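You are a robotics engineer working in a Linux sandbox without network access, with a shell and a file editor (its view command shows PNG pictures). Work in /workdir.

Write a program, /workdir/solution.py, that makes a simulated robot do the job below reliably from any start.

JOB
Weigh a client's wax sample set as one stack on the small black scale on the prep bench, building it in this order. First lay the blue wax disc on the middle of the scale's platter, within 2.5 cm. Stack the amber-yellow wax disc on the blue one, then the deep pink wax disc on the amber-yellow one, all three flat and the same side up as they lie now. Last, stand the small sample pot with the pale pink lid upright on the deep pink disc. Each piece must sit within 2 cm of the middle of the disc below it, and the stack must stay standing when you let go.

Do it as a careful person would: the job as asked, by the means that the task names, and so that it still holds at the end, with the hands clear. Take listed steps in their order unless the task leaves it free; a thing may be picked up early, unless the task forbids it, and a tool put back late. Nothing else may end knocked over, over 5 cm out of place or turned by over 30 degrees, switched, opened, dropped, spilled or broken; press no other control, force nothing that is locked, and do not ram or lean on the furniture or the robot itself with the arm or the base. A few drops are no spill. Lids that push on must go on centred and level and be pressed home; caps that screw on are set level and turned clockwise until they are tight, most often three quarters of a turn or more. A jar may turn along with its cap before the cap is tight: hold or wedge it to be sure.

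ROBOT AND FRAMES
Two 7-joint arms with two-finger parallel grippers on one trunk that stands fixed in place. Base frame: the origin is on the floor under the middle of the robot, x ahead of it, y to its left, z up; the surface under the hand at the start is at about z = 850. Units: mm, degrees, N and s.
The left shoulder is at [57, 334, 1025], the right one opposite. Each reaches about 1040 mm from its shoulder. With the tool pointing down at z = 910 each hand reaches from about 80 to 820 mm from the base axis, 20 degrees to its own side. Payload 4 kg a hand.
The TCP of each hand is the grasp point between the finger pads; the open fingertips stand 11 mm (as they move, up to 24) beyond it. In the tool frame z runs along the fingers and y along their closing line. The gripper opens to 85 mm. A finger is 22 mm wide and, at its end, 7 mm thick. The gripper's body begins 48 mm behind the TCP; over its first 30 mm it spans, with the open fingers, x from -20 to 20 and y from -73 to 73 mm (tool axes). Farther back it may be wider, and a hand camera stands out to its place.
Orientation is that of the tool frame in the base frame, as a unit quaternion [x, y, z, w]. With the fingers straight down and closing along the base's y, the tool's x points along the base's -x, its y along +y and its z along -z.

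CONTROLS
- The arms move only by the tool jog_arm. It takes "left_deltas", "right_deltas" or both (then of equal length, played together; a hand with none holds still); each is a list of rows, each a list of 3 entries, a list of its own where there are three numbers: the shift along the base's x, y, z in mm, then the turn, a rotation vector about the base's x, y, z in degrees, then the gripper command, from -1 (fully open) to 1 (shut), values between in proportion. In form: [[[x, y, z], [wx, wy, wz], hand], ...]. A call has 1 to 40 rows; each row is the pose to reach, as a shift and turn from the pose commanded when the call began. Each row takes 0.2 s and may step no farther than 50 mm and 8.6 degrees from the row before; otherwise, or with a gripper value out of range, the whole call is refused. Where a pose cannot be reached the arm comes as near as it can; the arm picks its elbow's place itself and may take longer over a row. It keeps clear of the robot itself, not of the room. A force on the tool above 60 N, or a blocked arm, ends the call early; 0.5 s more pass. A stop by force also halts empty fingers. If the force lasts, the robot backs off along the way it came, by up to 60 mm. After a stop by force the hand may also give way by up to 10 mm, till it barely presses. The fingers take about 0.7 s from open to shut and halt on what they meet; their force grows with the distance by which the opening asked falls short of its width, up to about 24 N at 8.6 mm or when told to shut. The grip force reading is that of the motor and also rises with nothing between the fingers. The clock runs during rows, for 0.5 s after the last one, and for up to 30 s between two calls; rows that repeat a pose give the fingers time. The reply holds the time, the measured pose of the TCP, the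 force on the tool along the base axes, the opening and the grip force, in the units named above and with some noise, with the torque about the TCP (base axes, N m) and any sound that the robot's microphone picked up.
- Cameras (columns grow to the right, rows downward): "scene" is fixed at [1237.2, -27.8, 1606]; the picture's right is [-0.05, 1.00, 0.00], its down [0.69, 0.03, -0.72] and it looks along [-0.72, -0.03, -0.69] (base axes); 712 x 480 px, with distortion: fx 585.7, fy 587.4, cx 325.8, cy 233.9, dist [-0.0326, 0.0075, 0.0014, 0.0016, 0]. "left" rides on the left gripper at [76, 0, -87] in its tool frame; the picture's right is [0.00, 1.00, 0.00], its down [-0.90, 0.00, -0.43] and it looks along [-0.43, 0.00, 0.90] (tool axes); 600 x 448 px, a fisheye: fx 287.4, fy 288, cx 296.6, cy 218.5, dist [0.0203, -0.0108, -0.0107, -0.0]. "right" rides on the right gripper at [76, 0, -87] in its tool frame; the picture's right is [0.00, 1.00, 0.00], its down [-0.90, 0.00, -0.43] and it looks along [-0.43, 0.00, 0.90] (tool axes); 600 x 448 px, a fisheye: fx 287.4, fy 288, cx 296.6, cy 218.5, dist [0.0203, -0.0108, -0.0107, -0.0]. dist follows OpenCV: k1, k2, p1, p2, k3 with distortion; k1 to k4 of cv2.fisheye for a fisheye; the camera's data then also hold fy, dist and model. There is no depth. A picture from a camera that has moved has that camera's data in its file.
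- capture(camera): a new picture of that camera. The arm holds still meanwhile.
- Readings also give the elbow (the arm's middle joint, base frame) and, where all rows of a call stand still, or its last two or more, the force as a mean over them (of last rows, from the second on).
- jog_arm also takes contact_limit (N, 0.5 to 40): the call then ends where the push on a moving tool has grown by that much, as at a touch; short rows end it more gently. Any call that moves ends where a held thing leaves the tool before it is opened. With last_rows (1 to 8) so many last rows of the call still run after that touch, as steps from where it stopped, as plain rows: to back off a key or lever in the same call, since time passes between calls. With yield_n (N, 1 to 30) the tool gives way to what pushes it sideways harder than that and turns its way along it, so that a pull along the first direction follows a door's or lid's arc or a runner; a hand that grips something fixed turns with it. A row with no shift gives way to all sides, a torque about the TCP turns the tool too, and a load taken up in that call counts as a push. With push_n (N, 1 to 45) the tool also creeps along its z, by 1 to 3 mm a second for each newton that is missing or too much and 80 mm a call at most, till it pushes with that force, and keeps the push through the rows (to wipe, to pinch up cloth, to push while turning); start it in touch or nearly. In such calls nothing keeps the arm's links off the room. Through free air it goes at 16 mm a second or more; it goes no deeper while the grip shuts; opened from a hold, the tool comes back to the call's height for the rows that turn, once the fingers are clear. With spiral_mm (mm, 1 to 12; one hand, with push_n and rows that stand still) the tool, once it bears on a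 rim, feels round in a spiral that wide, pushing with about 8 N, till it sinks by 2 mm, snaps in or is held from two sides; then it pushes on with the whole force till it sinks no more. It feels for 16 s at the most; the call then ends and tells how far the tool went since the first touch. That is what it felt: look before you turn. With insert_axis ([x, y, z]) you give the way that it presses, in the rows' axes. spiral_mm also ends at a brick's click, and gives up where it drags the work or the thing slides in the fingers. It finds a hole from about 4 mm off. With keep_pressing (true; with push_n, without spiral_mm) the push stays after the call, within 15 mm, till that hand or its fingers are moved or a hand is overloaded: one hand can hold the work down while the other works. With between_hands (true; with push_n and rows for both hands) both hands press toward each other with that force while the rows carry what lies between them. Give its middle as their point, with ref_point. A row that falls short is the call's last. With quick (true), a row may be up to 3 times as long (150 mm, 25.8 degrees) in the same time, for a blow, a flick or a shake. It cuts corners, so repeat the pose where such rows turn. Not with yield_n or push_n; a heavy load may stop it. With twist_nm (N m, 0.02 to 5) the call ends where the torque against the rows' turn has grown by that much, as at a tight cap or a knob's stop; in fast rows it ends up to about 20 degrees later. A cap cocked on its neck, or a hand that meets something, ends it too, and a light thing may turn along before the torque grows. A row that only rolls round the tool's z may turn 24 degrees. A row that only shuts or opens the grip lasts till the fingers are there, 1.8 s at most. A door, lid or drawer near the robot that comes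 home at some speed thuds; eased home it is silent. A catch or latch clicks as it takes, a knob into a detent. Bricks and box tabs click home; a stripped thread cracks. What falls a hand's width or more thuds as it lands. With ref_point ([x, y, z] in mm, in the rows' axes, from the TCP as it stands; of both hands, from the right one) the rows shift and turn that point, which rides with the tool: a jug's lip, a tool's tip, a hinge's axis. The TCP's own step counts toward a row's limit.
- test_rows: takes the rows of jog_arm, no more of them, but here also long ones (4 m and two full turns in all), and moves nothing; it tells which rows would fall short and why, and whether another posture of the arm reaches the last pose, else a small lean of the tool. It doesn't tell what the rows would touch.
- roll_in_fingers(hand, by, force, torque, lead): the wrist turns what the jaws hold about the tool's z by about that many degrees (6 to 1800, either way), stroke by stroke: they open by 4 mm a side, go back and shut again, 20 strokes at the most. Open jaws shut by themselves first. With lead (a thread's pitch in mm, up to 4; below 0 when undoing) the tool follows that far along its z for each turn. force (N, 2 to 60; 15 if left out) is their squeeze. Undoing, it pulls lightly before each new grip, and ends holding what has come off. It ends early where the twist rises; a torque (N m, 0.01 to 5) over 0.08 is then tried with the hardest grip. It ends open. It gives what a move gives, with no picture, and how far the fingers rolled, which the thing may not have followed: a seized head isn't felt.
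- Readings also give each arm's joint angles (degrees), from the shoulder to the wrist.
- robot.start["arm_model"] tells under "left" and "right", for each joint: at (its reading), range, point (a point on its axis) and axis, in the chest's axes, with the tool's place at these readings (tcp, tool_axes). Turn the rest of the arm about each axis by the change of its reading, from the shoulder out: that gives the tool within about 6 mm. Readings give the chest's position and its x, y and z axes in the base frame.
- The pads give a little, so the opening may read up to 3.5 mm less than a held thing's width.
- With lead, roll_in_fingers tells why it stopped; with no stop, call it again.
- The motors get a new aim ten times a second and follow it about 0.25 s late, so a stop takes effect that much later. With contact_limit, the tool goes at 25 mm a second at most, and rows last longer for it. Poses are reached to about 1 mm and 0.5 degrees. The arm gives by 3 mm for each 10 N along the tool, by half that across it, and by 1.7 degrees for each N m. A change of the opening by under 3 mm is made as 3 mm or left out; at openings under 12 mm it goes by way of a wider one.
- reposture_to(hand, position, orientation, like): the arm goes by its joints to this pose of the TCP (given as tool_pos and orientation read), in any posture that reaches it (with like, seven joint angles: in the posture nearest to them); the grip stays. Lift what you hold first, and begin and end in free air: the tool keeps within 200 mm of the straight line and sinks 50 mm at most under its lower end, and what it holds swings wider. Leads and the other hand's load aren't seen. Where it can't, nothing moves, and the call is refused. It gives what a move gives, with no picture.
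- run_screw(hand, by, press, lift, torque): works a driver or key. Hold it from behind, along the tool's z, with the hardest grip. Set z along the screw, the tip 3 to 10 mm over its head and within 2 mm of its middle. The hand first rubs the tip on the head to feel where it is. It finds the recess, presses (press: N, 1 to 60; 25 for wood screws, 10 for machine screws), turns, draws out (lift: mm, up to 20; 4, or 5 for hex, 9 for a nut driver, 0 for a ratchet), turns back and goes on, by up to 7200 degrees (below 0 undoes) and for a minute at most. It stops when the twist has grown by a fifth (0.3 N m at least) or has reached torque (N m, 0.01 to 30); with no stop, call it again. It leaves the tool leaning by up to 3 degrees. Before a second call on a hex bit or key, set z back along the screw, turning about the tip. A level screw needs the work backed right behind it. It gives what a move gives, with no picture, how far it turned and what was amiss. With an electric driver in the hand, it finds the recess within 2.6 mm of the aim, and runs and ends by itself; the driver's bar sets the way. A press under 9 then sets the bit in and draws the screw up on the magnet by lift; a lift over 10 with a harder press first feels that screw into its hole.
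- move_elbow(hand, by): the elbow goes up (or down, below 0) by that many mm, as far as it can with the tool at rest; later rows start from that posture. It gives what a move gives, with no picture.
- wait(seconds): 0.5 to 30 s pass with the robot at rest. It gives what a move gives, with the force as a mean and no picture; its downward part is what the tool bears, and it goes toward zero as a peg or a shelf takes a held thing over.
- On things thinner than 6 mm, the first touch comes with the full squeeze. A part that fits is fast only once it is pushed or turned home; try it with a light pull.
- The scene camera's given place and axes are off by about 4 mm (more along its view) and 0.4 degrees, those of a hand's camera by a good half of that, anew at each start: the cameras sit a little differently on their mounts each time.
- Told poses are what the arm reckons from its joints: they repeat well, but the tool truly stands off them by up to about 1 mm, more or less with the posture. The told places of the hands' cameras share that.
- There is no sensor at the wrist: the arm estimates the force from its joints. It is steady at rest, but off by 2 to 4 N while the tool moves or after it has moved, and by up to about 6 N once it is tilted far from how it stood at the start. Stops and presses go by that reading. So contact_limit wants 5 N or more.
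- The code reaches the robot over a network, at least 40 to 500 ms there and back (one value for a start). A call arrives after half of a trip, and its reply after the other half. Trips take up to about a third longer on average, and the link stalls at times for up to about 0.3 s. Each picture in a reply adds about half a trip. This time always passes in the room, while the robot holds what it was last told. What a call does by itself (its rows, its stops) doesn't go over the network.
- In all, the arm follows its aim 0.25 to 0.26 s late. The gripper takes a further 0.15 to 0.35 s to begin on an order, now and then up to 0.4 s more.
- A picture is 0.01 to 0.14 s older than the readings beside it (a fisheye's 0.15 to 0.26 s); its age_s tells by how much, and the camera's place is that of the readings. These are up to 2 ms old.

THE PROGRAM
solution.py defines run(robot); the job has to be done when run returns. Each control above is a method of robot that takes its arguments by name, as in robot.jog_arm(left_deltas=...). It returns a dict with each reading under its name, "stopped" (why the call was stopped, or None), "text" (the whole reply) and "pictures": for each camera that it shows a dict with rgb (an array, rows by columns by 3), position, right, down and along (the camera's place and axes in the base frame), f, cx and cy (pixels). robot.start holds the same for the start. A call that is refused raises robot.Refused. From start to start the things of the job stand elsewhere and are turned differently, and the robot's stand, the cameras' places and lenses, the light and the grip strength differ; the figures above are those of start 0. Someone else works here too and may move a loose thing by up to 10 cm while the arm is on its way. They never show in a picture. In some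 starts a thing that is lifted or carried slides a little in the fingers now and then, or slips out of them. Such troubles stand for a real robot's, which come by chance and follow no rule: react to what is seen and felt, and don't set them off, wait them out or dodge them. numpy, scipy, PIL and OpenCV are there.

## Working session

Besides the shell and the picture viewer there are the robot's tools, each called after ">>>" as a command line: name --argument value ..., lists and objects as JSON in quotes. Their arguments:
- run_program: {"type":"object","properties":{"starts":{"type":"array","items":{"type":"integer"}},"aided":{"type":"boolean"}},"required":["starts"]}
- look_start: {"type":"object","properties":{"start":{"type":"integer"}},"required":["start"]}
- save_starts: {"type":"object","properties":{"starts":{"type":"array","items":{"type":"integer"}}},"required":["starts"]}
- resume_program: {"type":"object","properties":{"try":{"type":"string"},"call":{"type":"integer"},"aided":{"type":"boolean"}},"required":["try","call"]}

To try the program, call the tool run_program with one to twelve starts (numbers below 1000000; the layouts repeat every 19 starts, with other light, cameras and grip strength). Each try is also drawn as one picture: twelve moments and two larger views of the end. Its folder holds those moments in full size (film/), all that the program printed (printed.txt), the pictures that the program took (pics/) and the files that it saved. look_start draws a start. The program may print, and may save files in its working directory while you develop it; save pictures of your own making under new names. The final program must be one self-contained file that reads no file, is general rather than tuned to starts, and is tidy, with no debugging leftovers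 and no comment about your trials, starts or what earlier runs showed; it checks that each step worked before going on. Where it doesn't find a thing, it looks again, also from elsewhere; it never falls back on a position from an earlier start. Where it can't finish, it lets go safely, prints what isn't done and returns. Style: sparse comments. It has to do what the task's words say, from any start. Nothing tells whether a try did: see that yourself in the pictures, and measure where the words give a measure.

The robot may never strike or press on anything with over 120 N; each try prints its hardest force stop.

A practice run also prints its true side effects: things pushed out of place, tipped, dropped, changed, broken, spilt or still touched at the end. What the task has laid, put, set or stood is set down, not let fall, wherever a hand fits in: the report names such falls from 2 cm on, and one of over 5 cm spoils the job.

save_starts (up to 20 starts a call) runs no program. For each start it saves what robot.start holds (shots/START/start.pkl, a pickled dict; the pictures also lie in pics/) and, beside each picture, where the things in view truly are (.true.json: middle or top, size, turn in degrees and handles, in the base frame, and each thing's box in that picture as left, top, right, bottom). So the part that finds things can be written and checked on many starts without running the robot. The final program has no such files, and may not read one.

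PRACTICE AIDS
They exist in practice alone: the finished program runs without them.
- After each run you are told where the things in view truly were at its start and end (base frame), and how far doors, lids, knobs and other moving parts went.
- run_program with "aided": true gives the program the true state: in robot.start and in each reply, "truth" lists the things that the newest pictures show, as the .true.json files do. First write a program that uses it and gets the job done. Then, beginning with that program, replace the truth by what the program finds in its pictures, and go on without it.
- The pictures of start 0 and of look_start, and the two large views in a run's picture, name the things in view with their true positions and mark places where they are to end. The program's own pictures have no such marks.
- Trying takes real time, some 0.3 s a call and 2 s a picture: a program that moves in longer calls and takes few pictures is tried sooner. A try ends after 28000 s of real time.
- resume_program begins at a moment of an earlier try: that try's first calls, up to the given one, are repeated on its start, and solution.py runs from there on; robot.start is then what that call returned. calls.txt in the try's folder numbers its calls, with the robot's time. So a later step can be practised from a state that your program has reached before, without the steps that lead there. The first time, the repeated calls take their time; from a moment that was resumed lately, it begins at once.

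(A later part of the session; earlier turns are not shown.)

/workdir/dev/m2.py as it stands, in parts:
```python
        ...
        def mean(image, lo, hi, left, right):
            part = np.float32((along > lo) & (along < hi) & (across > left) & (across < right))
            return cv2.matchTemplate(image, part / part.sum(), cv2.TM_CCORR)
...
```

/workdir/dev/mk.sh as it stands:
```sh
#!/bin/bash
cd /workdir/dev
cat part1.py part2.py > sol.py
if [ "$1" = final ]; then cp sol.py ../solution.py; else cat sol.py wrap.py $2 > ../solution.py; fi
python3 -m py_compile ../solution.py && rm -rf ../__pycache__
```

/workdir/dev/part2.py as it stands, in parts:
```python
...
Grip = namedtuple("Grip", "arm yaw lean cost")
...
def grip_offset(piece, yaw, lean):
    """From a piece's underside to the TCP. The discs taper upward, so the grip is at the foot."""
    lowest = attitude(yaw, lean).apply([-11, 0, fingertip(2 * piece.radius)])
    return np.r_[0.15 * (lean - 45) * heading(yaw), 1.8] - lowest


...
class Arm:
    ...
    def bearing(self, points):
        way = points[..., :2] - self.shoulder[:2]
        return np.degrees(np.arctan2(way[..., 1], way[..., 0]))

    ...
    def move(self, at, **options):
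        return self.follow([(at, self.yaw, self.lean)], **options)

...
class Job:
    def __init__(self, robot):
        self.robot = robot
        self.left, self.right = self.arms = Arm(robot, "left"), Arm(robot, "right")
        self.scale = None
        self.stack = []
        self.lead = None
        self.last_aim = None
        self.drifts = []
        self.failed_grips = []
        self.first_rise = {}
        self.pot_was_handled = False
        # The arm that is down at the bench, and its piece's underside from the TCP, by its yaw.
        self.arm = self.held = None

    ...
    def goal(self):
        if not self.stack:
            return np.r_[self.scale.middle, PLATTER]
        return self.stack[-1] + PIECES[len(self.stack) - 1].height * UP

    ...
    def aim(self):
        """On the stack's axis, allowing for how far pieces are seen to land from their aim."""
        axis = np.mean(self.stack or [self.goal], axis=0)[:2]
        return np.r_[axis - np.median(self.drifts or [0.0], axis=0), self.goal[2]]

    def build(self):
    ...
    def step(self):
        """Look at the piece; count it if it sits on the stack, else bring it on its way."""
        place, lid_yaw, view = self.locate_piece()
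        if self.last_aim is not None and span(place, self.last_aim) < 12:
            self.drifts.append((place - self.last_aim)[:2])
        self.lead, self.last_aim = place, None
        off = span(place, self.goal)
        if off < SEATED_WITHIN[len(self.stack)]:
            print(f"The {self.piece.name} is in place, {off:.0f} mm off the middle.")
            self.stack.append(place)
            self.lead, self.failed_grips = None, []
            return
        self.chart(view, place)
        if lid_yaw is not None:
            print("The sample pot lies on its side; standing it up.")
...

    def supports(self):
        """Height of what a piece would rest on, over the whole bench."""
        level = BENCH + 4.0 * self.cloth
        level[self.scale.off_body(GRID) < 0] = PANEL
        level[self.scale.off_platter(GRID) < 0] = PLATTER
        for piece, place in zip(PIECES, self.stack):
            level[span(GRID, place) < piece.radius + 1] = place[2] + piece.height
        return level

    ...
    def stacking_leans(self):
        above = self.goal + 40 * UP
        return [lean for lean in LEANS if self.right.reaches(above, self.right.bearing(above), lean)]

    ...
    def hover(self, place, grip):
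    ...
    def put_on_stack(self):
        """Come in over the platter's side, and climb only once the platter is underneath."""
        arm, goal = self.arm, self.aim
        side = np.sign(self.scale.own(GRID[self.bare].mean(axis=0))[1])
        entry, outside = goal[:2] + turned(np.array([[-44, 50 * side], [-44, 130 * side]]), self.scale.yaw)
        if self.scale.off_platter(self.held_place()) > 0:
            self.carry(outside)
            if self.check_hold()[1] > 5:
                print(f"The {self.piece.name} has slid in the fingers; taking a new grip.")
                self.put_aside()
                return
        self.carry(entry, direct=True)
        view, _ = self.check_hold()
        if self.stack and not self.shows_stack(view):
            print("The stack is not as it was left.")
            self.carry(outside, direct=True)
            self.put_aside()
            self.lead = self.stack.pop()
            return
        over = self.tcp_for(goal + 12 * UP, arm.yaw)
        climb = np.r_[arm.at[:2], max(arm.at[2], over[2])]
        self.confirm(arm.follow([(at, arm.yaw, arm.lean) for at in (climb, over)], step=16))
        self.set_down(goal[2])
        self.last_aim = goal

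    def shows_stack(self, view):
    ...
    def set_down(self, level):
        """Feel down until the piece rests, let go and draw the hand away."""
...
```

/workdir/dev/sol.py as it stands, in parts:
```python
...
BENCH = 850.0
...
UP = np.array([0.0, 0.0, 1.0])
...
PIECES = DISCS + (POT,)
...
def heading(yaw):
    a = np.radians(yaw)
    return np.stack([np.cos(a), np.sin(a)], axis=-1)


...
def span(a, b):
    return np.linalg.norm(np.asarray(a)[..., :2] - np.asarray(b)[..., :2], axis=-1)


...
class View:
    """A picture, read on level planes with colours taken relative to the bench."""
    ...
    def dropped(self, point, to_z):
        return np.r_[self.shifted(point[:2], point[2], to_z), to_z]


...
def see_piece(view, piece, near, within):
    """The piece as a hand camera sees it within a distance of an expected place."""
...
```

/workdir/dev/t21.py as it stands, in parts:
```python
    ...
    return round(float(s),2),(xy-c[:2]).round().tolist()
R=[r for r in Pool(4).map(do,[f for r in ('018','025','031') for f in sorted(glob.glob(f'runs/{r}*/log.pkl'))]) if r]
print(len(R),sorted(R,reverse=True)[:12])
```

```bash
cd /workdir; python3 - <<'E'
p='dev/part2.py'; s=open(p).read()
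def rep(a,b):
    global s
    assert s.count(a)==1,a
    s=s.replace(a,b)
rep('''        self.last_aim = None
        self.drifts = []
''','')
rep('''        """On the stack's axis, allowing for how far pieces are seen to land from their aim."""
        axis = np.mean(self.stack or [self.goal], axis=0)[:2]
        return np.r_[axis - np.median(self.drifts or [0.0], axis=0), self.goal[2]]
''','''        """The goal, but over the middle of the whole stack, so that errors do not add up."""
        return np.r_[np.mean(self.stack or [self.goal], axis=0)[:2], self.goal[2]]
''')
rep('''        if self.last_aim is not None and span(place, self.last_aim) < 12:
            self.drifts.append((place - self.last_aim)[:2])
        self.lead, self.last_aim = place, None
''','''        if span(place, self.goal) < 15:
            place = self.measure(place)
        self.lead = place
''')
rep('''        self.set_down(goal[2])
        self.last_aim = goal
''','''        self.set_down(goal[2])
''')
rep('''    def supports(self):
''','''    def measure(self, place):
        """Look along the line on which a held piece is seen, so that the camera's errors cancel."""
        grip = Grip(self.right, self.right.bearing(place), self.stacking_leans()[0], 0)
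        self.hover(place, grip)
        self.right.move(place + grip_offset(self.piece, grip.yaw, grip.lean) + 42 * UP, step=25)
        view = self.right.view()
        self.hover(place, grip)
        seen = see_piece(view, self.piece, place, 8)
        return place if seen is None else view.dropped(seen, place[2])

    def supports(self):
''')
open(p,'w').write(s)
E
cat > dev/x_off.py <<'E'


_aim = Job.aim.fget
_put = Job.set_down
_done = set()
_rng = np.random.default_rng()
def _aim2(self):
    k = len(self.stack)
    if k in _done:
        return _aim(self)
    return _aim(self) + np.r_[(12, 6.5, 6.5, 0)[k] * heading(_rng.uniform(0, 360)), 0]
def _put2(self, level):
    _put(self, level)
    if level > BENCH + 20:
        _done.add(len(self.stack))
Job.aim = property(_aim2)
Job.set_down = _put2
E
dev/mk.sh dev
```

```text
(no output)
```

>>> run_program --starts '[311,310,306,303,218,111]' --aided true

```text
start 311: the program ran to its end; ended at 197 s after 103 calls; force stops 0; side effects: none; picture: runs/037_start311/film.png
truly, at the start (base frame, mm): azulene wax tablet middle [493.0, 108.0, 858.0], turned -116.0 degrees; bench scale pan top [810.0, -170.0, 883.0], turned -90.0 degrees; honey wax tablet middle [629.0, 380.0, 858.0], turned -19.0 degrees; rose wax tablet middle [444.0, 290.0, 858.0], turned -131.0 degrees; sample pot of cream middle [662.0, 46.0, 859.0], turned -144.0 degrees; bench cloth middle [537.0, -98.0, 853.0], its own corners [[647.0, -191.0, 853.0], [632.0, 6.0, 854.0], [434.0, -8.0, 853.0], [449.0, -205.0, 853.0]], 100% lying open; bench scale tare button middle [724.0, -216.0, 875.0], slid to -0.0 (shut 0.0, open 3.0); bench scale middle [793.0, -170.0, 861.0], turned -90.0 degrees; bench scale platter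 middle [812.0, -170.0, 881.0], slid to 0.4 (shut 0.0, open 6.0); prep bench end stack top drawer middle [617.0, -39.0, 698.0], slid to 0.0 (shut 0.0, open 343.0)
truly, at the end (base frame, mm): azulene wax tablet middle [808.0, -170.0, 890.0], turned -144.0 degrees; bench scale pan top [810.0, -170.0, 882.0], turned -90.0 degrees; honey wax tablet middle [810.0, -171.0, 906.0], turned -53.0 degrees; rose wax tablet middle [810.0, -171.0, 922.0], turned -172.0 degrees; sample pot of cream middle [810.0, -171.0, 940.0], turned -159.0 degrees
truly, parts that move: bench scale tare button slides from 0 (shut) to 3 (open) mm: -0 at the start, -0 to -0 on the way, -0 at the end; bench scale platter slides from 0 (shut) to 6 (open) mm: 0.4 at the start, 0.4 to 2.2 on the way, 0.7 at the end; prep bench end stack top drawer slides from 0 (shut) to 343 (open) mm: 0 at the start, 0 to 0 on the way, 0 at the end; cordless firming wand power switch turns from -7 (shut) to 7 (open) degrees: -7 at the start, -7 to -7 on the way, -7 at the end; prep bench second-row stack top drawer slides from 0 (shut) to 343 (open) mm: -0 at the start, -0 to -0 on the way, -0 at the end; prep bench end stack second drawer slides from 0 (shut) to 343 (open) mm: 0 at the start, 0 to 0 on the way, 0 at the end; label printer print button slides from 0 (shut) to 3 (open) mm: -0 at the start, -0 to -0 on the way, -0 at the end; prep bench second-row stack second drawer slides from 0 (shut) to 343 (open) mm: 0 at the start, 0 to 0 on the way, 0 at the end
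The blue disc is in place, 1 mm off the middle.
The amber disc is in place, 1 mm off the middle.
The deep pink disc is in place, 1 mm off the middle.
The sample pot is in place, 0 mm off the middle.
The stack is complete.

start 310: the program ran to its end; ended at 245 s after 142 calls; force stops 0; side effects: none; picture: runs/037_start310/film.png
truly, at the start (base frame, mm): azulene wax tablet middle [666.0, 191.0, 858.0], turned 128.0 degrees; bench scale pan top [810.0, -270.0, 883.0], turned -90.0 degrees; honey wax tablet middle [458.0, 49.0, 858.0], turned -82.0 degrees; rose wax tablet middle [649.0, 26.0, 858.0], turned -26.0 degrees; sample pot of cream middle [547.0, 89.0, 859.0], turned 106.0 degrees; bench cloth middle [537.0, -198.0, 853.0], its own corners [[647.0, -291.0, 853.0], [632.0, -94.0, 854.0], [434.0, -108.0, 853.0], [449.0, -305.0, 853.0]], 100% lying open; open tub of contact gel middle [760.0, 240.0, 875.0], turned -90.0 degrees; gel spatula middle [740.0, 30.0, 855.0], turned 94.0 degrees; bench scale tare button middle [724.0, -316.0, 875.0], slid to -0.0 (shut 0.0, open 3.0); prep bench second-row stack top drawer middle [617.0, 322.0, 698.0], slid to -0.0 (shut 0.0, open 343.0); clay brush middle [815.0, 20.0, 856.0], turned 87.0 degrees; prep bench end stack top drawer middle [617.0, -139.0, 698.0], slid to 0.0 (shut 0.0, open 343.0); bench scale middle [793.0, -270.0, 861.0], turned -90.0 degrees; practice belly pad middle [810.0, 460.0, 880.0], turned -90.0 degrees; bench scale platter middle [812.0, -270.0, 881.0], slid to 0.4 (shut 0.0, open 6.0); open tub of clay mask middle [910.0, 230.0, 875.0], turned -90.0 degrees
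truly, at the end (base frame, mm): azulene wax tablet middle [811.0, -270.0, 890.0], turned 97.0 degrees; bench scale pan top [810.0, -270.0, 882.0], turned -90.0 degrees; honey wax tablet middle [813.0, -269.0, 906.0], turned -163.0 degrees; rose wax tablet middle [812.0, -269.0, 922.0], turned -35.0 degrees; sample pot of cream middle [812.0, -270.0, 940.0], turned 74.0 degrees; bench cloth middle [537.0, -198.0, 853.0], its own corners [[647.0, -291.0, 853.0], [632.0, -94.0, 854.0], [434.0, -108.0, 853.0], [449.0, -305.0, 853.0]], 100% lying open
truly, parts that move: bench scale tare button slides from 0 (shut) to 3 (open) mm: -0 at the start, -0 to -0 on the way, -0 at the end; prep bench second-row stack top drawer slides from 0 (shut) to 343 (open) mm: -0 at the start, -0 to -0 on the way, -0 at the end; prep bench end stack top drawer slides from 0 (shut) to 343 (open) mm: 0 at the start, 0 to 0 on the way, 0 at the end; bench scale platter slides from 0 (shut) to 6 (open) mm: 0.4 at the start, 0.4 to 2.5 on the way, 0.7 at the end; cordless firming wand power switch turns from -7 (shut) to 7 (open) degrees: -7 at the start, -7 to -7 on the way, -7 at the end; label printer print button slides from 0 (shut) to 3 (open) mm: -0 at the start, -0 to -0 on the way, -0 at the end; prep bench end stack second drawer slides from 0 (shut) to 343 (open) mm: 0 at the start, 0 to 0 on the way, 0 at the end
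The blue disc has slid in the fingers; taking a new grip.
The blue disc is in place, 2 mm off the middle.
The amber disc has slid in the fingers; taking a new grip.
Trying the amber disc again: it has moved.
The amber disc is in place, 1 mm off the middle.
The deep pink disc is in place, 0 mm off the middle.
The sample pot is in place, 1 mm off the middle.
The stack is complete.

start 306: the program ran to its end; ended at 197 s after 102 calls; force stops 0; side effects: none; picture: runs/037_start306/film.png
truly, at the start (base frame, mm): azulene wax tablet middle [471.0, 64.0, 858.0], turned 97.0 degrees; bench scale pan top [810.0, -170.0, 883.0], turned -90.0 degrees; honey wax tablet middle [640.0, 317.0, 858.0], turned -54.0 degrees; rose wax tablet middle [485.0, 372.0, 858.0], turned 34.0 degrees; sample pot of cream middle [606.0, 246.0, 859.0], turned 49.0 degrees; bench cloth middle [537.0, -98.0, 853.0], its own corners [[647.0, -191.0, 853.0], [632.0, 6.0, 854.0], [434.0, -8.0, 853.0], [449.0, -205.0, 853.0]], 100% lying open; open tub of contact gel middle [760.0, 340.0, 875.0], turned -90.0 degrees; prep bench second-row stack top drawer middle [617.0, 422.0, 698.0], slid to -0.0 (shut 0.0, open 343.0); practice belly pad middle [810.0, 560.0, 880.0], turned -90.0 degrees
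truly, at the end (base frame, mm): azulene wax tablet middle [808.0, -173.0, 890.0], turned 70.0 degrees; bench scale pan top [810.0, -170.0, 882.0], turned -90.0 degrees; honey wax tablet middle [809.0, -175.0, 906.0], turned -86.0 degrees; rose wax tablet middle [810.0, -174.0, 922.0], turned -9.0 degrees; sample pot of cream middle [809.0, -174.0, 940.0], turned 19.0 degrees
truly, parts that move: prep bench second-row stack top drawer slides from 0 (shut) to 343 (open) mm: -0 at the start, -0 to -0 on the way, -0 at the end; bench scale tare button slides from 0 (shut) to 3 (open) mm: -0 at the start, -0 to -0 on the way, -0 at the end; bench scale platter slides from 0 (shut) to 6 (open) mm: 0.4 at the start, 0.4 to 2 on the way, 0.7 at the end; cordless firming wand power switch turns from -7 (shut) to 7 (open) degrees: -7 at the start, -7 to -7 on the way, -7 at the end; prep bench end stack top drawer slides from 0 (shut) to 343 (open) mm: 0 at the start, 0 to 0 on the way, 0 at the end; prep bench end stack second drawer slides from 0 (shut) to 343 (open) mm: 0 at the start, 0 to 0 on the way, 0 at the end; label printer print button slides from 0 (shut) to 3 (open) mm: -0 at the start, -0 to -0 on the way, -0 at the end; prep bench second-row stack second drawer slides from 0 (shut) to 343 (open) mm: 0 at the start, 0 to 0 on the way, 0 at the end
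The blue disc is in place, 1 mm off the middle.
The amber disc is in place, 1 mm off the middle.
The deep pink disc is in place, 1 mm off the middle.
The sample pot is in place, 1 mm off the middle.
The stack is complete.

start 303: the program ran to its end; ended at 242 s after 102 calls; force stops 0; side effects: none; picture: runs/037_start303/film.png
truly, at the start (base frame, mm): azulene wax tablet middle [518.0, 204.0, 858.0], turned 170.0 degrees; bench scale pan top [860.0, -220.0, 883.0], turned -90.0 degrees; honey wax tablet middle [703.0, 10.0, 858.0], turned -70.0 degrees; rose wax tablet middle [513.0, 458.0, 858.0], turned -31.0 degrees; sample pot of cream middle [688.0, 233.0, 859.0], turned 53.0 degrees; bench cloth middle [587.0, -148.0, 853.0], its own corners [[697.0, -241.0, 853.0], [682.0, -44.0, 854.0], [484.0, -58.0, 853.0], [499.0, -255.0, 853.0]], 100% lying open
truly, at the end (base frame, mm): azulene wax tablet middle [858.0, -219.0, 890.0], turned 134.0 degrees; bench scale pan top [860.0, -220.0, 882.0], turned -90.0 degrees; honey wax tablet middle [860.0, -218.0, 906.0], turned -92.0 degrees; rose wax tablet middle [859.0, -217.0, 922.0], turned -79.0 degrees; sample pot of cream middle [859.0, -218.0, 940.0], turned 8.0 degrees; bench cloth middle [587.0, -148.0, 853.0], its own corners [[697.0, -241.0, 853.0], [682.0, -44.0, 854.0], [484.0, -58.0, 853.0], [499.0, -255.0, 853.0]], 100% lying open
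truly, parts that move: bench scale tare button slides from 0 (shut) to 3 (open) mm: -0 at the start, -0 to -0 on the way, -0 at the end; bench scale platter slides from 0 (shut) to 6 (open) mm: 0.4 at the start, 0.4 to 2 on the way, 0.7 at the end; cordless firming wand power switch turns from -7 (shut) to 7 (open) degrees: -7 at the start, -7 to -7 on the way, -7 at the end; prep bench end stack top drawer slides from 0 (shut) to 343 (open) mm: 0 at the start, 0 to 0 on the way, 0 at the end; prep bench second-row stack top drawer slides from 0 (shut) to 343 (open) mm: -0 at the start, -0 to -0 on the way, -0 at the end; prep bench second-row stack second drawer slides from 0 (shut) to 343 (open) mm: 0 at the start, 0 to 0 on the way, 0 at the end; label printer print button slides from 0 (shut) to 3 (open) mm: -0 at the start, -0 to -0 on the way, -0 at the end; prep bench third-row stack top drawer slides from 0 (shut) to 343 (open) mm: 0 at the start, 0 to 0 on the way, 0 at the end
The blue disc is in place, 1 mm off the middle.
The amber disc is in place, 2 mm off the middle.
The deep pink disc is in place, 2 mm off the middle.
The sample pot is in place, 1 mm off the middle.
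The stack is complete.

start 218: the program ran to its end; ended at 159 s after 103 calls; force stops 0; side effects: none; picture: runs/037_start218/film.png
truly, at the start (base frame, mm): azulene wax tablet middle [740.0, -109.0, 858.0], turned -140.0 degrees; bench scale pan top [810.0, -270.0, 883.0], turned -90.0 degrees; honey wax tablet middle [531.0, 67.0, 858.0], turned 4.0 degrees; rose wax tablet middle [565.0, 171.0, 858.0], turned -176.0 degrees; sample pot of cream middle [669.0, -133.0, 859.0], turned -78.0 degrees; bench cloth middle [537.0, -198.0, 853.0], its own corners [[647.0, -291.0, 853.0], [632.0, -94.0, 854.0], [434.0, -108.0, 853.0], [449.0, -305.0, 853.0]], 100% lying open; bench scale tare button middle [724.0, -316.0, 875.0], slid to -0.0 (shut 0.0, open 3.0); prep bench end stack top drawer middle [617.0, -139.0, 698.0], slid to 0.0 (shut 0.0, open 343.0); bench scale middle [793.0, -270.0, 861.0], turned -90.0 degrees; gel spatula middle [740.0, 30.0, 855.0], turned 94.0 degrees; bench scale platter middle [812.0, -270.0, 881.0], slid to 0.4 (shut 0.0, open 6.0)
truly, at the end (base frame, mm): azulene wax tablet middle [811.0, -272.0, 890.0], turned -149.0 degrees; bench scale pan top [810.0, -270.0, 882.0], turned -90.0 degrees; honey wax tablet middle [813.0, -271.0, 906.0], turned -27.0 degrees; rose wax tablet middle [814.0, -271.0, 922.0], turned 149.0 degrees; sample pot of cream middle [813.0, -270.0, 940.0], turned -86.0 degrees; bench cloth middle [537.0, -198.0, 853.0], its own corners [[647.0, -291.0, 853.0], [632.0, -94.0, 854.0], [434.0, -108.0, 853.0], [449.0, -305.0, 853.0]], 100% lying open
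truly, parts that move: bench scale tare button slides from 0 (shut) to 3 (open) mm: -0 at the start, -0 to -0 on the way, -0 at the end; prep bench end stack top drawer slides from 0 (shut) to 343 (open) mm: 0 at the start, 0 to 0 on the way, 0 at the end; bench scale platter slides from 0 (shut) to 6 (open) mm: 0.4 at the start, 0.4 to 2 on the way, 0.7 at the end; cordless firming wand power switch turns from -7 (shut) to 7 (open) degrees: -7 at the start, -7 to -7 on the way, -7 at the end; label printer print button slides from 0 (shut) to 3 (open) mm: -0 at the start, -0 to -0 on the way, -0 at the end; prep bench second-row stack top drawer slides from 0 (shut) to 343 (open) mm: -0 at the start, -0 to -0 on the way, -0 at the end; prep bench end stack second drawer slides from 0 (shut) to 343 (open) mm: 0 at the start, 0 to 0 on the way, 0 at the end; prep bench second-row stack second drawer slides from 0 (shut) to 343 (open) mm: 0 at the start, 0 to 0 on the way, 0 at the end
The blue disc is in place, 2 mm off the middle.
The amber disc is in place, 2 mm off the middle.
The deep pink disc is in place, 1 mm off the middle.
The sample pot is in place, 2 mm off the middle.
The stack is complete.

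start 111: the program ran to its end; ended at 224 s after 109 calls; force stops 0; side effects: none; picture: runs/037_start111/film.png
truly, at the start (base frame, mm): azulene wax tablet middle [521.0, 143.0, 858.0], turned 134.0 degrees; bench scale pan top [810.0, -170.0, 883.0], turned -90.0 degrees; honey wax tablet middle [658.0, 227.0, 858.0], turned 122.0 degrees; rose wax tablet middle [608.0, 410.0, 858.0], turned -124.0 degrees; sample pot of cream middle [853.0, -36.0, 859.0], turned 171.0 degrees; bench cloth middle [537.0, -98.0, 853.0], its own corners [[647.0, -191.0, 853.0], [632.0, 6.0, 854.0], [434.0, -8.0, 853.0], [449.0, -205.0, 853.0]], 100% lying open; open tub of contact gel middle [760.0, 340.0, 875.0], turned -90.0 degrees
truly, at the end (base frame, mm): azulene wax tablet middle [809.0, -170.0, 890.0], turned 104.0 degrees; bench scale pan top [810.0, -170.0, 882.0], turned -90.0 degrees; honey wax tablet middle [810.0, -168.0, 906.0], turned 95.0 degrees; rose wax tablet middle [810.0, -169.0, 922.0], turned -160.0 degrees; sample pot of cream middle [810.0, -169.0, 940.0], turned 168.0 degrees
truly, parts that move: bench scale tare button slides from 0 (shut) to 3 (open) mm: -0 at the start, -0 to -0 on the way, -0 at the end; bench scale platter slides from 0 (shut) to 6 (open) mm: 0.4 at the start, 0.4 to 2.1 on the way, 0.7 at the end; cordless firming wand power switch turns from -7 (shut) to 7 (open) degrees: -7 at the start, -7 to -7 on the way, -7 at the end; prep bench end stack top drawer slides from 0 (shut) to 343 (open) mm: 0 at the start, 0 to 0 on the way, 0 at the end; prep bench second-row stack top drawer slides from 0 (shut) to 343 (open) mm: -0 at the start, -0 to -0 on the way, -0 at the end; prep bench end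 stack second drawer slides from 0 (shut) to 343 (open) mm: 0 at the start, 0 to 0 on the way, 0 at the end; label printer print button slides from 0 (shut) to 3 (open) mm: -0 at the start, -0 to -0 on the way, -0 at the end; prep bench second-row stack second drawer slides from 0 (shut) to 343 (open) mm: 0 at the start, 0 to 0 on the way, 0 at the end
The blue disc is in place, 1 mm off the middle.
Trying the amber disc again: it has moved.
The amber disc is in place, 1 mm off the middle.
The deep pink disc is in place, 1 mm off the middle.
The sample pot is in place, 0 mm off the middle.
The stack is complete.
```

```bash
cd /workdir; dev/mk.sh dev x_off.py; cat > /tmp/meas.py <<'E'
import sys,pickle,numpy as np
sys.path.insert(0,'/workdir/dev')
from sol import *
N=['azul','hone','rose','samp']
for d in sys.argv[1:]:
    L=pickle.load(open(d+'/log.pkl','rb')); out=[]
    for e in L:
        if not e['tag'].endswith('measure'): continue
        T={t['name'][:4]:t for t in e['truth'] if 'tablet' in t['name'] or 'sample pot' in t['name']}
        v=View(e['pic']); n=max(T,key=lambda n:T[n]['centre'][2]); p=PIECES[N.index(n)]
        tr=np.array(T[n]['centre'])-p.height/2*UP
        r=[]
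        for o in [(0,0,0),(4,2,0),(-3,-2,0)]:
            s=see_piece(v,p,tr+o,8+3)
            r.append(None if s is None else np.r_[(v.dropped(s,tr[2])-tr)[:2],s[2]-tr[2]])
        if any(x is None for x in r): out.append(n+' NONE'+str(sum(x is None for x in r)))
        else: out.append(f"{n} {r[0][0]:.1f},{r[0][1]:.1f},{r[0][2]:.0f} ~{np.ptp(np.array(r)[:,:2],axis=0).max():.1f}")
    print(d[5:],' | '.join(out))
E
python3 /tmp/meas.py runs/037_*
```

```text
037_start111 azul -1.6,1.2,5 ~0.0 | hone -1.8,0.9,5 ~0.0 | rose -1.8,1.3,5 ~0.0 | samp -2.1,1.3,4 ~0.0
037_start218 azul 2.2,0.6,5 ~0.0 | hone 1.6,-0.3,5 ~0.0 | rose 1.0,0.4,7 ~0.0 | samp 1.8,-2.0,3 ~0.0
037_start303 azul 1.1,-0.5,4 ~0.0 | hone 0.6,0.1,5 ~0.0 | rose 0.3,-0.3,5 ~0.0 | samp 0.4,-0.6,4 ~0.0
037_start306 azul 1.9,-0.8,-1 ~0.0 | hone 2.1,-1.2,-0 ~0.0 | rose 2.3,-1.3,-1 ~0.0 | samp 2.9,-0.8,-1 ~0.0
037_start310 azul 2.3,1.1,7 ~0.0 | hone 1.7,0.5,8 ~0.0 | rose 2.8,0.3,9 ~0.0 | samp 2.4,0.8,6 ~0.0
037_start311 azul -0.3,0.2,8 ~0.0 | hone -0.9,0.4,9 ~0.0 | rose -0.6,0.8,9 ~0.0 | samp -0.8,0.7,6 ~0.0
```

>>> run_program --starts '[306,308,218,311]' --aided true

```text
start 306: the program ran to its end; ended at 301 s after 171 calls; force stops 0; side effects: none; picture: runs/038_start306/film.png
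truly, at the start (base frame, mm): azulene wax tablet middle [471.0, 64.0, 858.0], turned 97.0 degrees; bench scale pan top [810.0, -170.0, 883.0], turned -90.0 degrees; honey wax tablet middle [640.0, 317.0, 858.0], turned -54.0 degrees; rose wax tablet middle [485.0, 372.0, 858.0], turned 34.0 degrees; sample pot of cream middle [606.0, 246.0, 859.0], turned 49.0 degrees; bench cloth middle [537.0, -98.0, 853.0], its own corners [[647.0, -191.0, 853.0], [632.0, 6.0, 854.0], [434.0, -8.0, 853.0], [449.0, -205.0, 853.0]], 100% lying open; open tub of contact gel middle [760.0, 340.0, 875.0], turned -90.0 degrees; prep bench second-row stack top drawer middle [617.0, 422.0, 698.0], slid to -0.0 (shut 0.0, open 343.0); practice belly pad middle [810.0, 560.0, 880.0], turned -90.0 degrees
truly, at the end (base frame, mm): azulene wax tablet middle [808.0, -172.0, 890.0], turned 73.0 degrees; bench scale pan top [810.0, -170.0, 882.0], turned -90.0 degrees; honey wax tablet middle [808.0, -172.0, 906.0], turned -82.0 degrees; rose wax tablet middle [809.0, -172.0, 922.0], turned -4.0 degrees; sample pot of cream middle [809.0, -173.0, 940.0], turned 18.0 degrees
truly, parts that move: prep bench second-row stack top drawer slides from 0 (shut) to 343 (open) mm: -0 at the start, -0 to -0 on the way, -0 at the end; bench scale tare button slides from 0 (shut) to 3 (open) mm: -0 at the start, -0 to -0 on the way, -0 at the end; bench scale platter slides from 0 (shut) to 6 (open) mm: 0.4 at the start, 0.4 to 1.9 on the way, 0.7 at the end; cordless firming wand power switch turns from -7 (shut) to 7 (open) degrees: -7 at the start, -7 to -7 on the way, -7 at the end; prep bench end stack top drawer slides from 0 (shut) to 343 (open) mm: 0 at the start, 0 to 0 on the way,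 0 at the end; prep bench end stack second drawer slides from 0 (shut) to 343 (open) mm: 0 at the start, 0 to 0 on the way, 0 at the end; label printer print button slides from 0 (shut) to 3 (open) mm: -0 at the start, -0 to -0 on the way, -0 at the end; prep bench second-row stack second drawer slides from 0 (shut) to 343 (open) mm: 0 at the start, 0 to 0 on the way, 0 at the end
The blue disc is in place, 1 mm off the middle.
The amber disc is in place, 1 mm off the middle.
The deep pink disc is in place, 1 mm off the middle.
Trying the sample pot again: it has moved.
The sample pot is in place, 1 mm off the middle.
The stack is complete.

start 308: the program ran to its end; ended at 279 s after 161 calls; force stops 0; side effects: none; picture: runs/038_start308/film.png
truly, at the start (base frame, mm): azulene wax tablet middle [615.0, 83.0, 858.0], turned -157.0 degrees; bench scale pan top [810.0, -220.0, 883.0], turned -90.0 degrees; honey wax tablet middle [454.0, 241.0, 858.0], turned 23.0 degrees; rose wax tablet middle [585.0, 305.0, 858.0], turned 61.0 degrees; sample pot of cream middle [686.0, 128.0, 859.0], turned 50.0 degrees; bench cloth middle [537.0, -148.0, 853.0], its own corners [[647.0, -241.0, 853.0], [632.0, -44.0, 854.0], [434.0, -58.0, 853.0], [449.0, -255.0, 853.0]], 100% lying open; open tub of contact gel middle [760.0, 290.0, 875.0], turned -90.0 degrees; bench scale tare button middle [724.0, -266.0, 875.0], slid to -0.0 (shut 0.0, open 3.0); prep bench second-row stack top drawer middle [617.0, 372.0, 698.0], slid to -0.0 (shut 0.0, open 343.0); gel spatula middle [740.0, 80.0, 855.0], turned 94.0 degrees; bench scale middle [793.0, -220.0, 861.0], turned -90.0 degrees; bench scale platter middle [812.0, -220.0, 881.0], slid to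 0.4 (shut 0.0, open 6.0)
truly, at the end (base frame, mm): azulene wax tablet middle [809.0, -221.0, 890.0], turned -175.0 degrees; bench scale pan top [810.0, -220.0, 882.0], turned -90.0 degrees; honey wax tablet middle [810.0, -221.0, 906.0], turned -15.0 degrees; rose wax tablet middle [810.0, -221.0, 922.0], turned 72.0 degrees; sample pot of cream middle [809.0, -222.0, 940.0], turned 25.0 degrees; bench cloth middle [537.0, -148.0, 853.0], its own corners [[647.0, -241.0, 853.0], [632.0, -44.0, 854.0], [434.0, -58.0, 853.0], [449.0, -255.0, 853.0]], 100% lying open
truly, parts that move: bench scale tare button slides from 0 (shut) to 3 (open) mm: -0 at the start, -0 to -0 on the way, -0 at the end; prep bench second-row stack top drawer slides from 0 (shut) to 343 (open) mm: -0 at the start, -0 to -0 on the way, -0 at the end; bench scale platter slides from 0 (shut) to 6 (open) mm: 0.4 at the start, 0.4 to 2.2 on the way, 0.7 at the end; cordless firming wand power switch turns from -7 (shut) to 7 (open) degrees: -7 at the start, -7 to -7 on the way, -7 at the end; label printer print button slides from 0 (shut) to 3 (open) mm: -0 at the start, -0 to -0 on the way, -0 at the end; prep bench end stack top drawer slides from 0 (shut) to 343 (open) mm: 0 at the start, 0 to 0 on the way, 0 at the end; prep bench second-row stack second drawer slides from 0 (shut) to 343 (open) mm: 0 at the start, 0 to 0 on the way, 0 at the end
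Trying the blue disc again: it has moved.
The blue disc is in place, 1 mm off the middle.
The amber disc is in place, 1 mm off the middle.
The deep pink disc is in place, 1 mm off the middle.
The sample pot is in place, 2 mm off the middle.
The stack is complete.

start 218: the program ran to its end; ended at 238 s after 162 calls; force stops 0; side effects: none; picture: runs/038_start218/film.png
truly, at the start (base frame, mm): azulene wax tablet middle [740.0, -109.0, 858.0], turned -140.0 degrees; bench scale pan top [810.0, -270.0, 883.0], turned -90.0 degrees; honey wax tablet middle [531.0, 67.0, 858.0], turned 4.0 degrees; rose wax tablet middle [565.0, 171.0, 858.0], turned -176.0 degrees; sample pot of cream middle [669.0, -133.0, 859.0], turned -78.0 degrees; bench cloth middle [537.0, -198.0, 853.0], its own corners [[647.0, -291.0, 853.0], [632.0, -94.0, 854.0], [434.0, -108.0, 853.0], [449.0, -305.0, 853.0]], 100% lying open; bench scale tare button middle [724.0, -316.0, 875.0], slid to -0.0 (shut 0.0, open 3.0); prep bench end stack top drawer middle [617.0, -139.0, 698.0], slid to 0.0 (shut 0.0, open 343.0); bench scale middle [793.0, -270.0, 861.0], turned -90.0 degrees; gel spatula middle [740.0, 30.0, 855.0], turned 94.0 degrees; bench scale platter middle [812.0, -270.0, 881.0], slid to 0.4 (shut 0.0, open 6.0)
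truly, at the end (base frame, mm): azulene wax tablet middle [807.0, -274.0, 890.0], turned -144.0 degrees; bench scale pan top [810.0, -270.0, 882.0], turned -90.0 degrees; honey wax tablet middle [809.0, -274.0, 906.0], turned -15.0 degrees; rose wax tablet middle [811.0, -274.0, 922.0], turned 151.0 degrees; sample pot of cream middle [810.0, -273.0, 940.0], turned -88.0 degrees; bench cloth middle [537.0, -198.0, 853.0], its own corners [[647.0, -291.0, 853.0], [632.0, -94.0, 854.0], [434.0, -108.0, 853.0], [449.0, -305.0, 853.0]], 100% lying open
truly, parts that move: bench scale tare button slides from 0 (shut) to 3 (open) mm: -0 at the start, -0 to -0 on the way, -0 at the end; prep bench end stack top drawer slides from 0 (shut) to 343 (open) mm: 0 at the start, 0 to 0 on the way, 0 at the end; bench scale platter slides from 0 (shut) to 6 (open) mm: 0.4 at the start, 0.4 to 2.2 on the way, 0.7 at the end; cordless firming wand power switch turns from -7 (shut) to 7 (open) degrees: -7 at the start, -7 to -7 on the way, -7 at the end; label printer print button slides from 0 (shut) to 3 (open) mm: -0 at the start, -0 to -0 on the way, -0 at the end; prep bench second-row stack top drawer slides from 0 (shut) to 343 (open) mm: -0 at the start, -0 to -0 on the way, -0 at the end; prep bench end stack second drawer slides from 0 (shut) to 343 (open) mm: 0 at the start, 0 to 0 on the way, 0 at the end; prep bench second-row stack second drawer slides from 0 (shut) to 343 (open) mm: 0 at the start, 0 to 0 on the way, 0 at the end
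The blue disc is in place, 1 mm off the middle.
Trying the amber disc again: it is not between the fingers.
The amber disc is in place, 2 mm off the middle.
The deep pink disc is in place, 2 mm off the middle.
The sample pot is in place, 2 mm off the middle.
The stack is complete.

start 311: the program ran to its end; ended at 286 s after 154 calls; force stops 0; side effects: none; picture: runs/038_start311/film.png
truly, at the start (base frame, mm): azulene wax tablet middle [493.0, 108.0, 858.0], turned -116.0 degrees; bench scale pan top [810.0, -170.0, 883.0], turned -90.0 degrees; honey wax tablet middle [629.0, 380.0, 858.0], turned -19.0 degrees; rose wax tablet middle [444.0, 290.0, 858.0], turned -131.0 degrees; sample pot of cream middle [662.0, 46.0, 859.0], turned -144.0 degrees; bench cloth middle [537.0, -98.0, 853.0], its own corners [[647.0, -191.0, 853.0], [632.0, 6.0, 854.0], [434.0, -8.0, 853.0], [449.0, -205.0, 853.0]], 100% lying open; bench scale tare button middle [724.0, -216.0, 875.0], slid to -0.0 (shut 0.0, open 3.0); bench scale middle [793.0, -170.0, 861.0], turned -90.0 degrees; bench scale platter middle [812.0, -170.0, 881.0], slid to 0.4 (shut 0.0, open 6.0); prep bench end stack top drawer middle [617.0, -39.0, 698.0], slid to 0.0 (shut 0.0, open 343.0)
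truly, at the end (base frame, mm): azulene wax tablet middle [809.0, -171.0, 890.0], turned -140.0 degrees; bench scale pan top [810.0, -170.0, 882.0], turned -90.0 degrees; honey wax tablet middle [810.0, -169.0, 906.0], turned -49.0 degrees; rose wax tablet middle [810.0, -169.0, 922.0], turned -168.0 degrees; sample pot of cream middle [811.0, -169.0, 940.0], turned -159.0 degrees
truly, parts that move: bench scale tare button slides from 0 (shut) to 3 (open) mm: -0 at the start, -0 to -0 on the way, -0 at the end; bench scale platter slides from 0 (shut) to 6 (open) mm: 0.4 at the start, 0.4 to 2.1 on the way, 0.7 at the end; prep bench end stack top drawer slides from 0 (shut) to 343 (open) mm: 0 at the start, 0 to 0 on the way, 0 at the end; cordless firming wand power switch turns from -7 (shut) to 7 (open) degrees: -7 at the start, -7 to -7 on the way, -7 at the end; prep bench second-row stack top drawer slides from 0 (shut) to 343 (open) mm: -0 at the start, -0 to -0 on the way, -0 at the end; prep bench end stack second drawer slides from 0 (shut) to 343 (open) mm: 0 at the start, 0 to 0 on the way, 0 at the end; label printer print button slides from 0 (shut) to 3 (open) mm: -0 at the start, -0 to -0 on the way, -0 at the end; prep bench second-row stack second drawer slides from 0 (shut) to 343 (open) mm: 0 at the start, 0 to 0 on the way, 0 at the end
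The blue disc is in place, 1 mm off the middle.
The amber disc is in place, 3 mm off the middle.
The deep pink disc is in place, 1 mm off the middle.
The sample pot is in place, 1 mm off the middle.
The stack is complete.
```

```bash
cd /workdir; cp dev/part1.py dev/part1_v38.py; cp dev/part2.py dev/part2_v38.py; dev/mk.sh final; awk 'length>110' solution.py; grep -c "truth\|pickle" solution.py; tail -22 solution.py
```

```text
0
        arrived = arm.follow([(arm.at, arm.yaw, 30), (arm.at, arm.yaw + 135, -54)])
        self.note_hold(arm.at - 30 * UP)
        self.confirm(arrived)
        self.set_down(BENCH)


def run(robot):
    job = Job(robot)
    try:
        job.build()
    except (Stuck, Setback, robot.Refused) as trouble:
        print(f"Stopping: {trouble}.")
    try:
        job.let_go()
        if len(job.stack) < len(PIECES):
            job.recount()
        for arm in job.arms:
            arm.rest()
    except (Stuck, Setback, robot.Refused) as trouble:
        print(f"The hands are not back at rest: {trouble}.")
    missing = [piece.name for piece in PIECES[len(job.stack):]]
    print("Not stacked: " + ", ".join(missing) + "." if missing else "The stack is complete.")
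```

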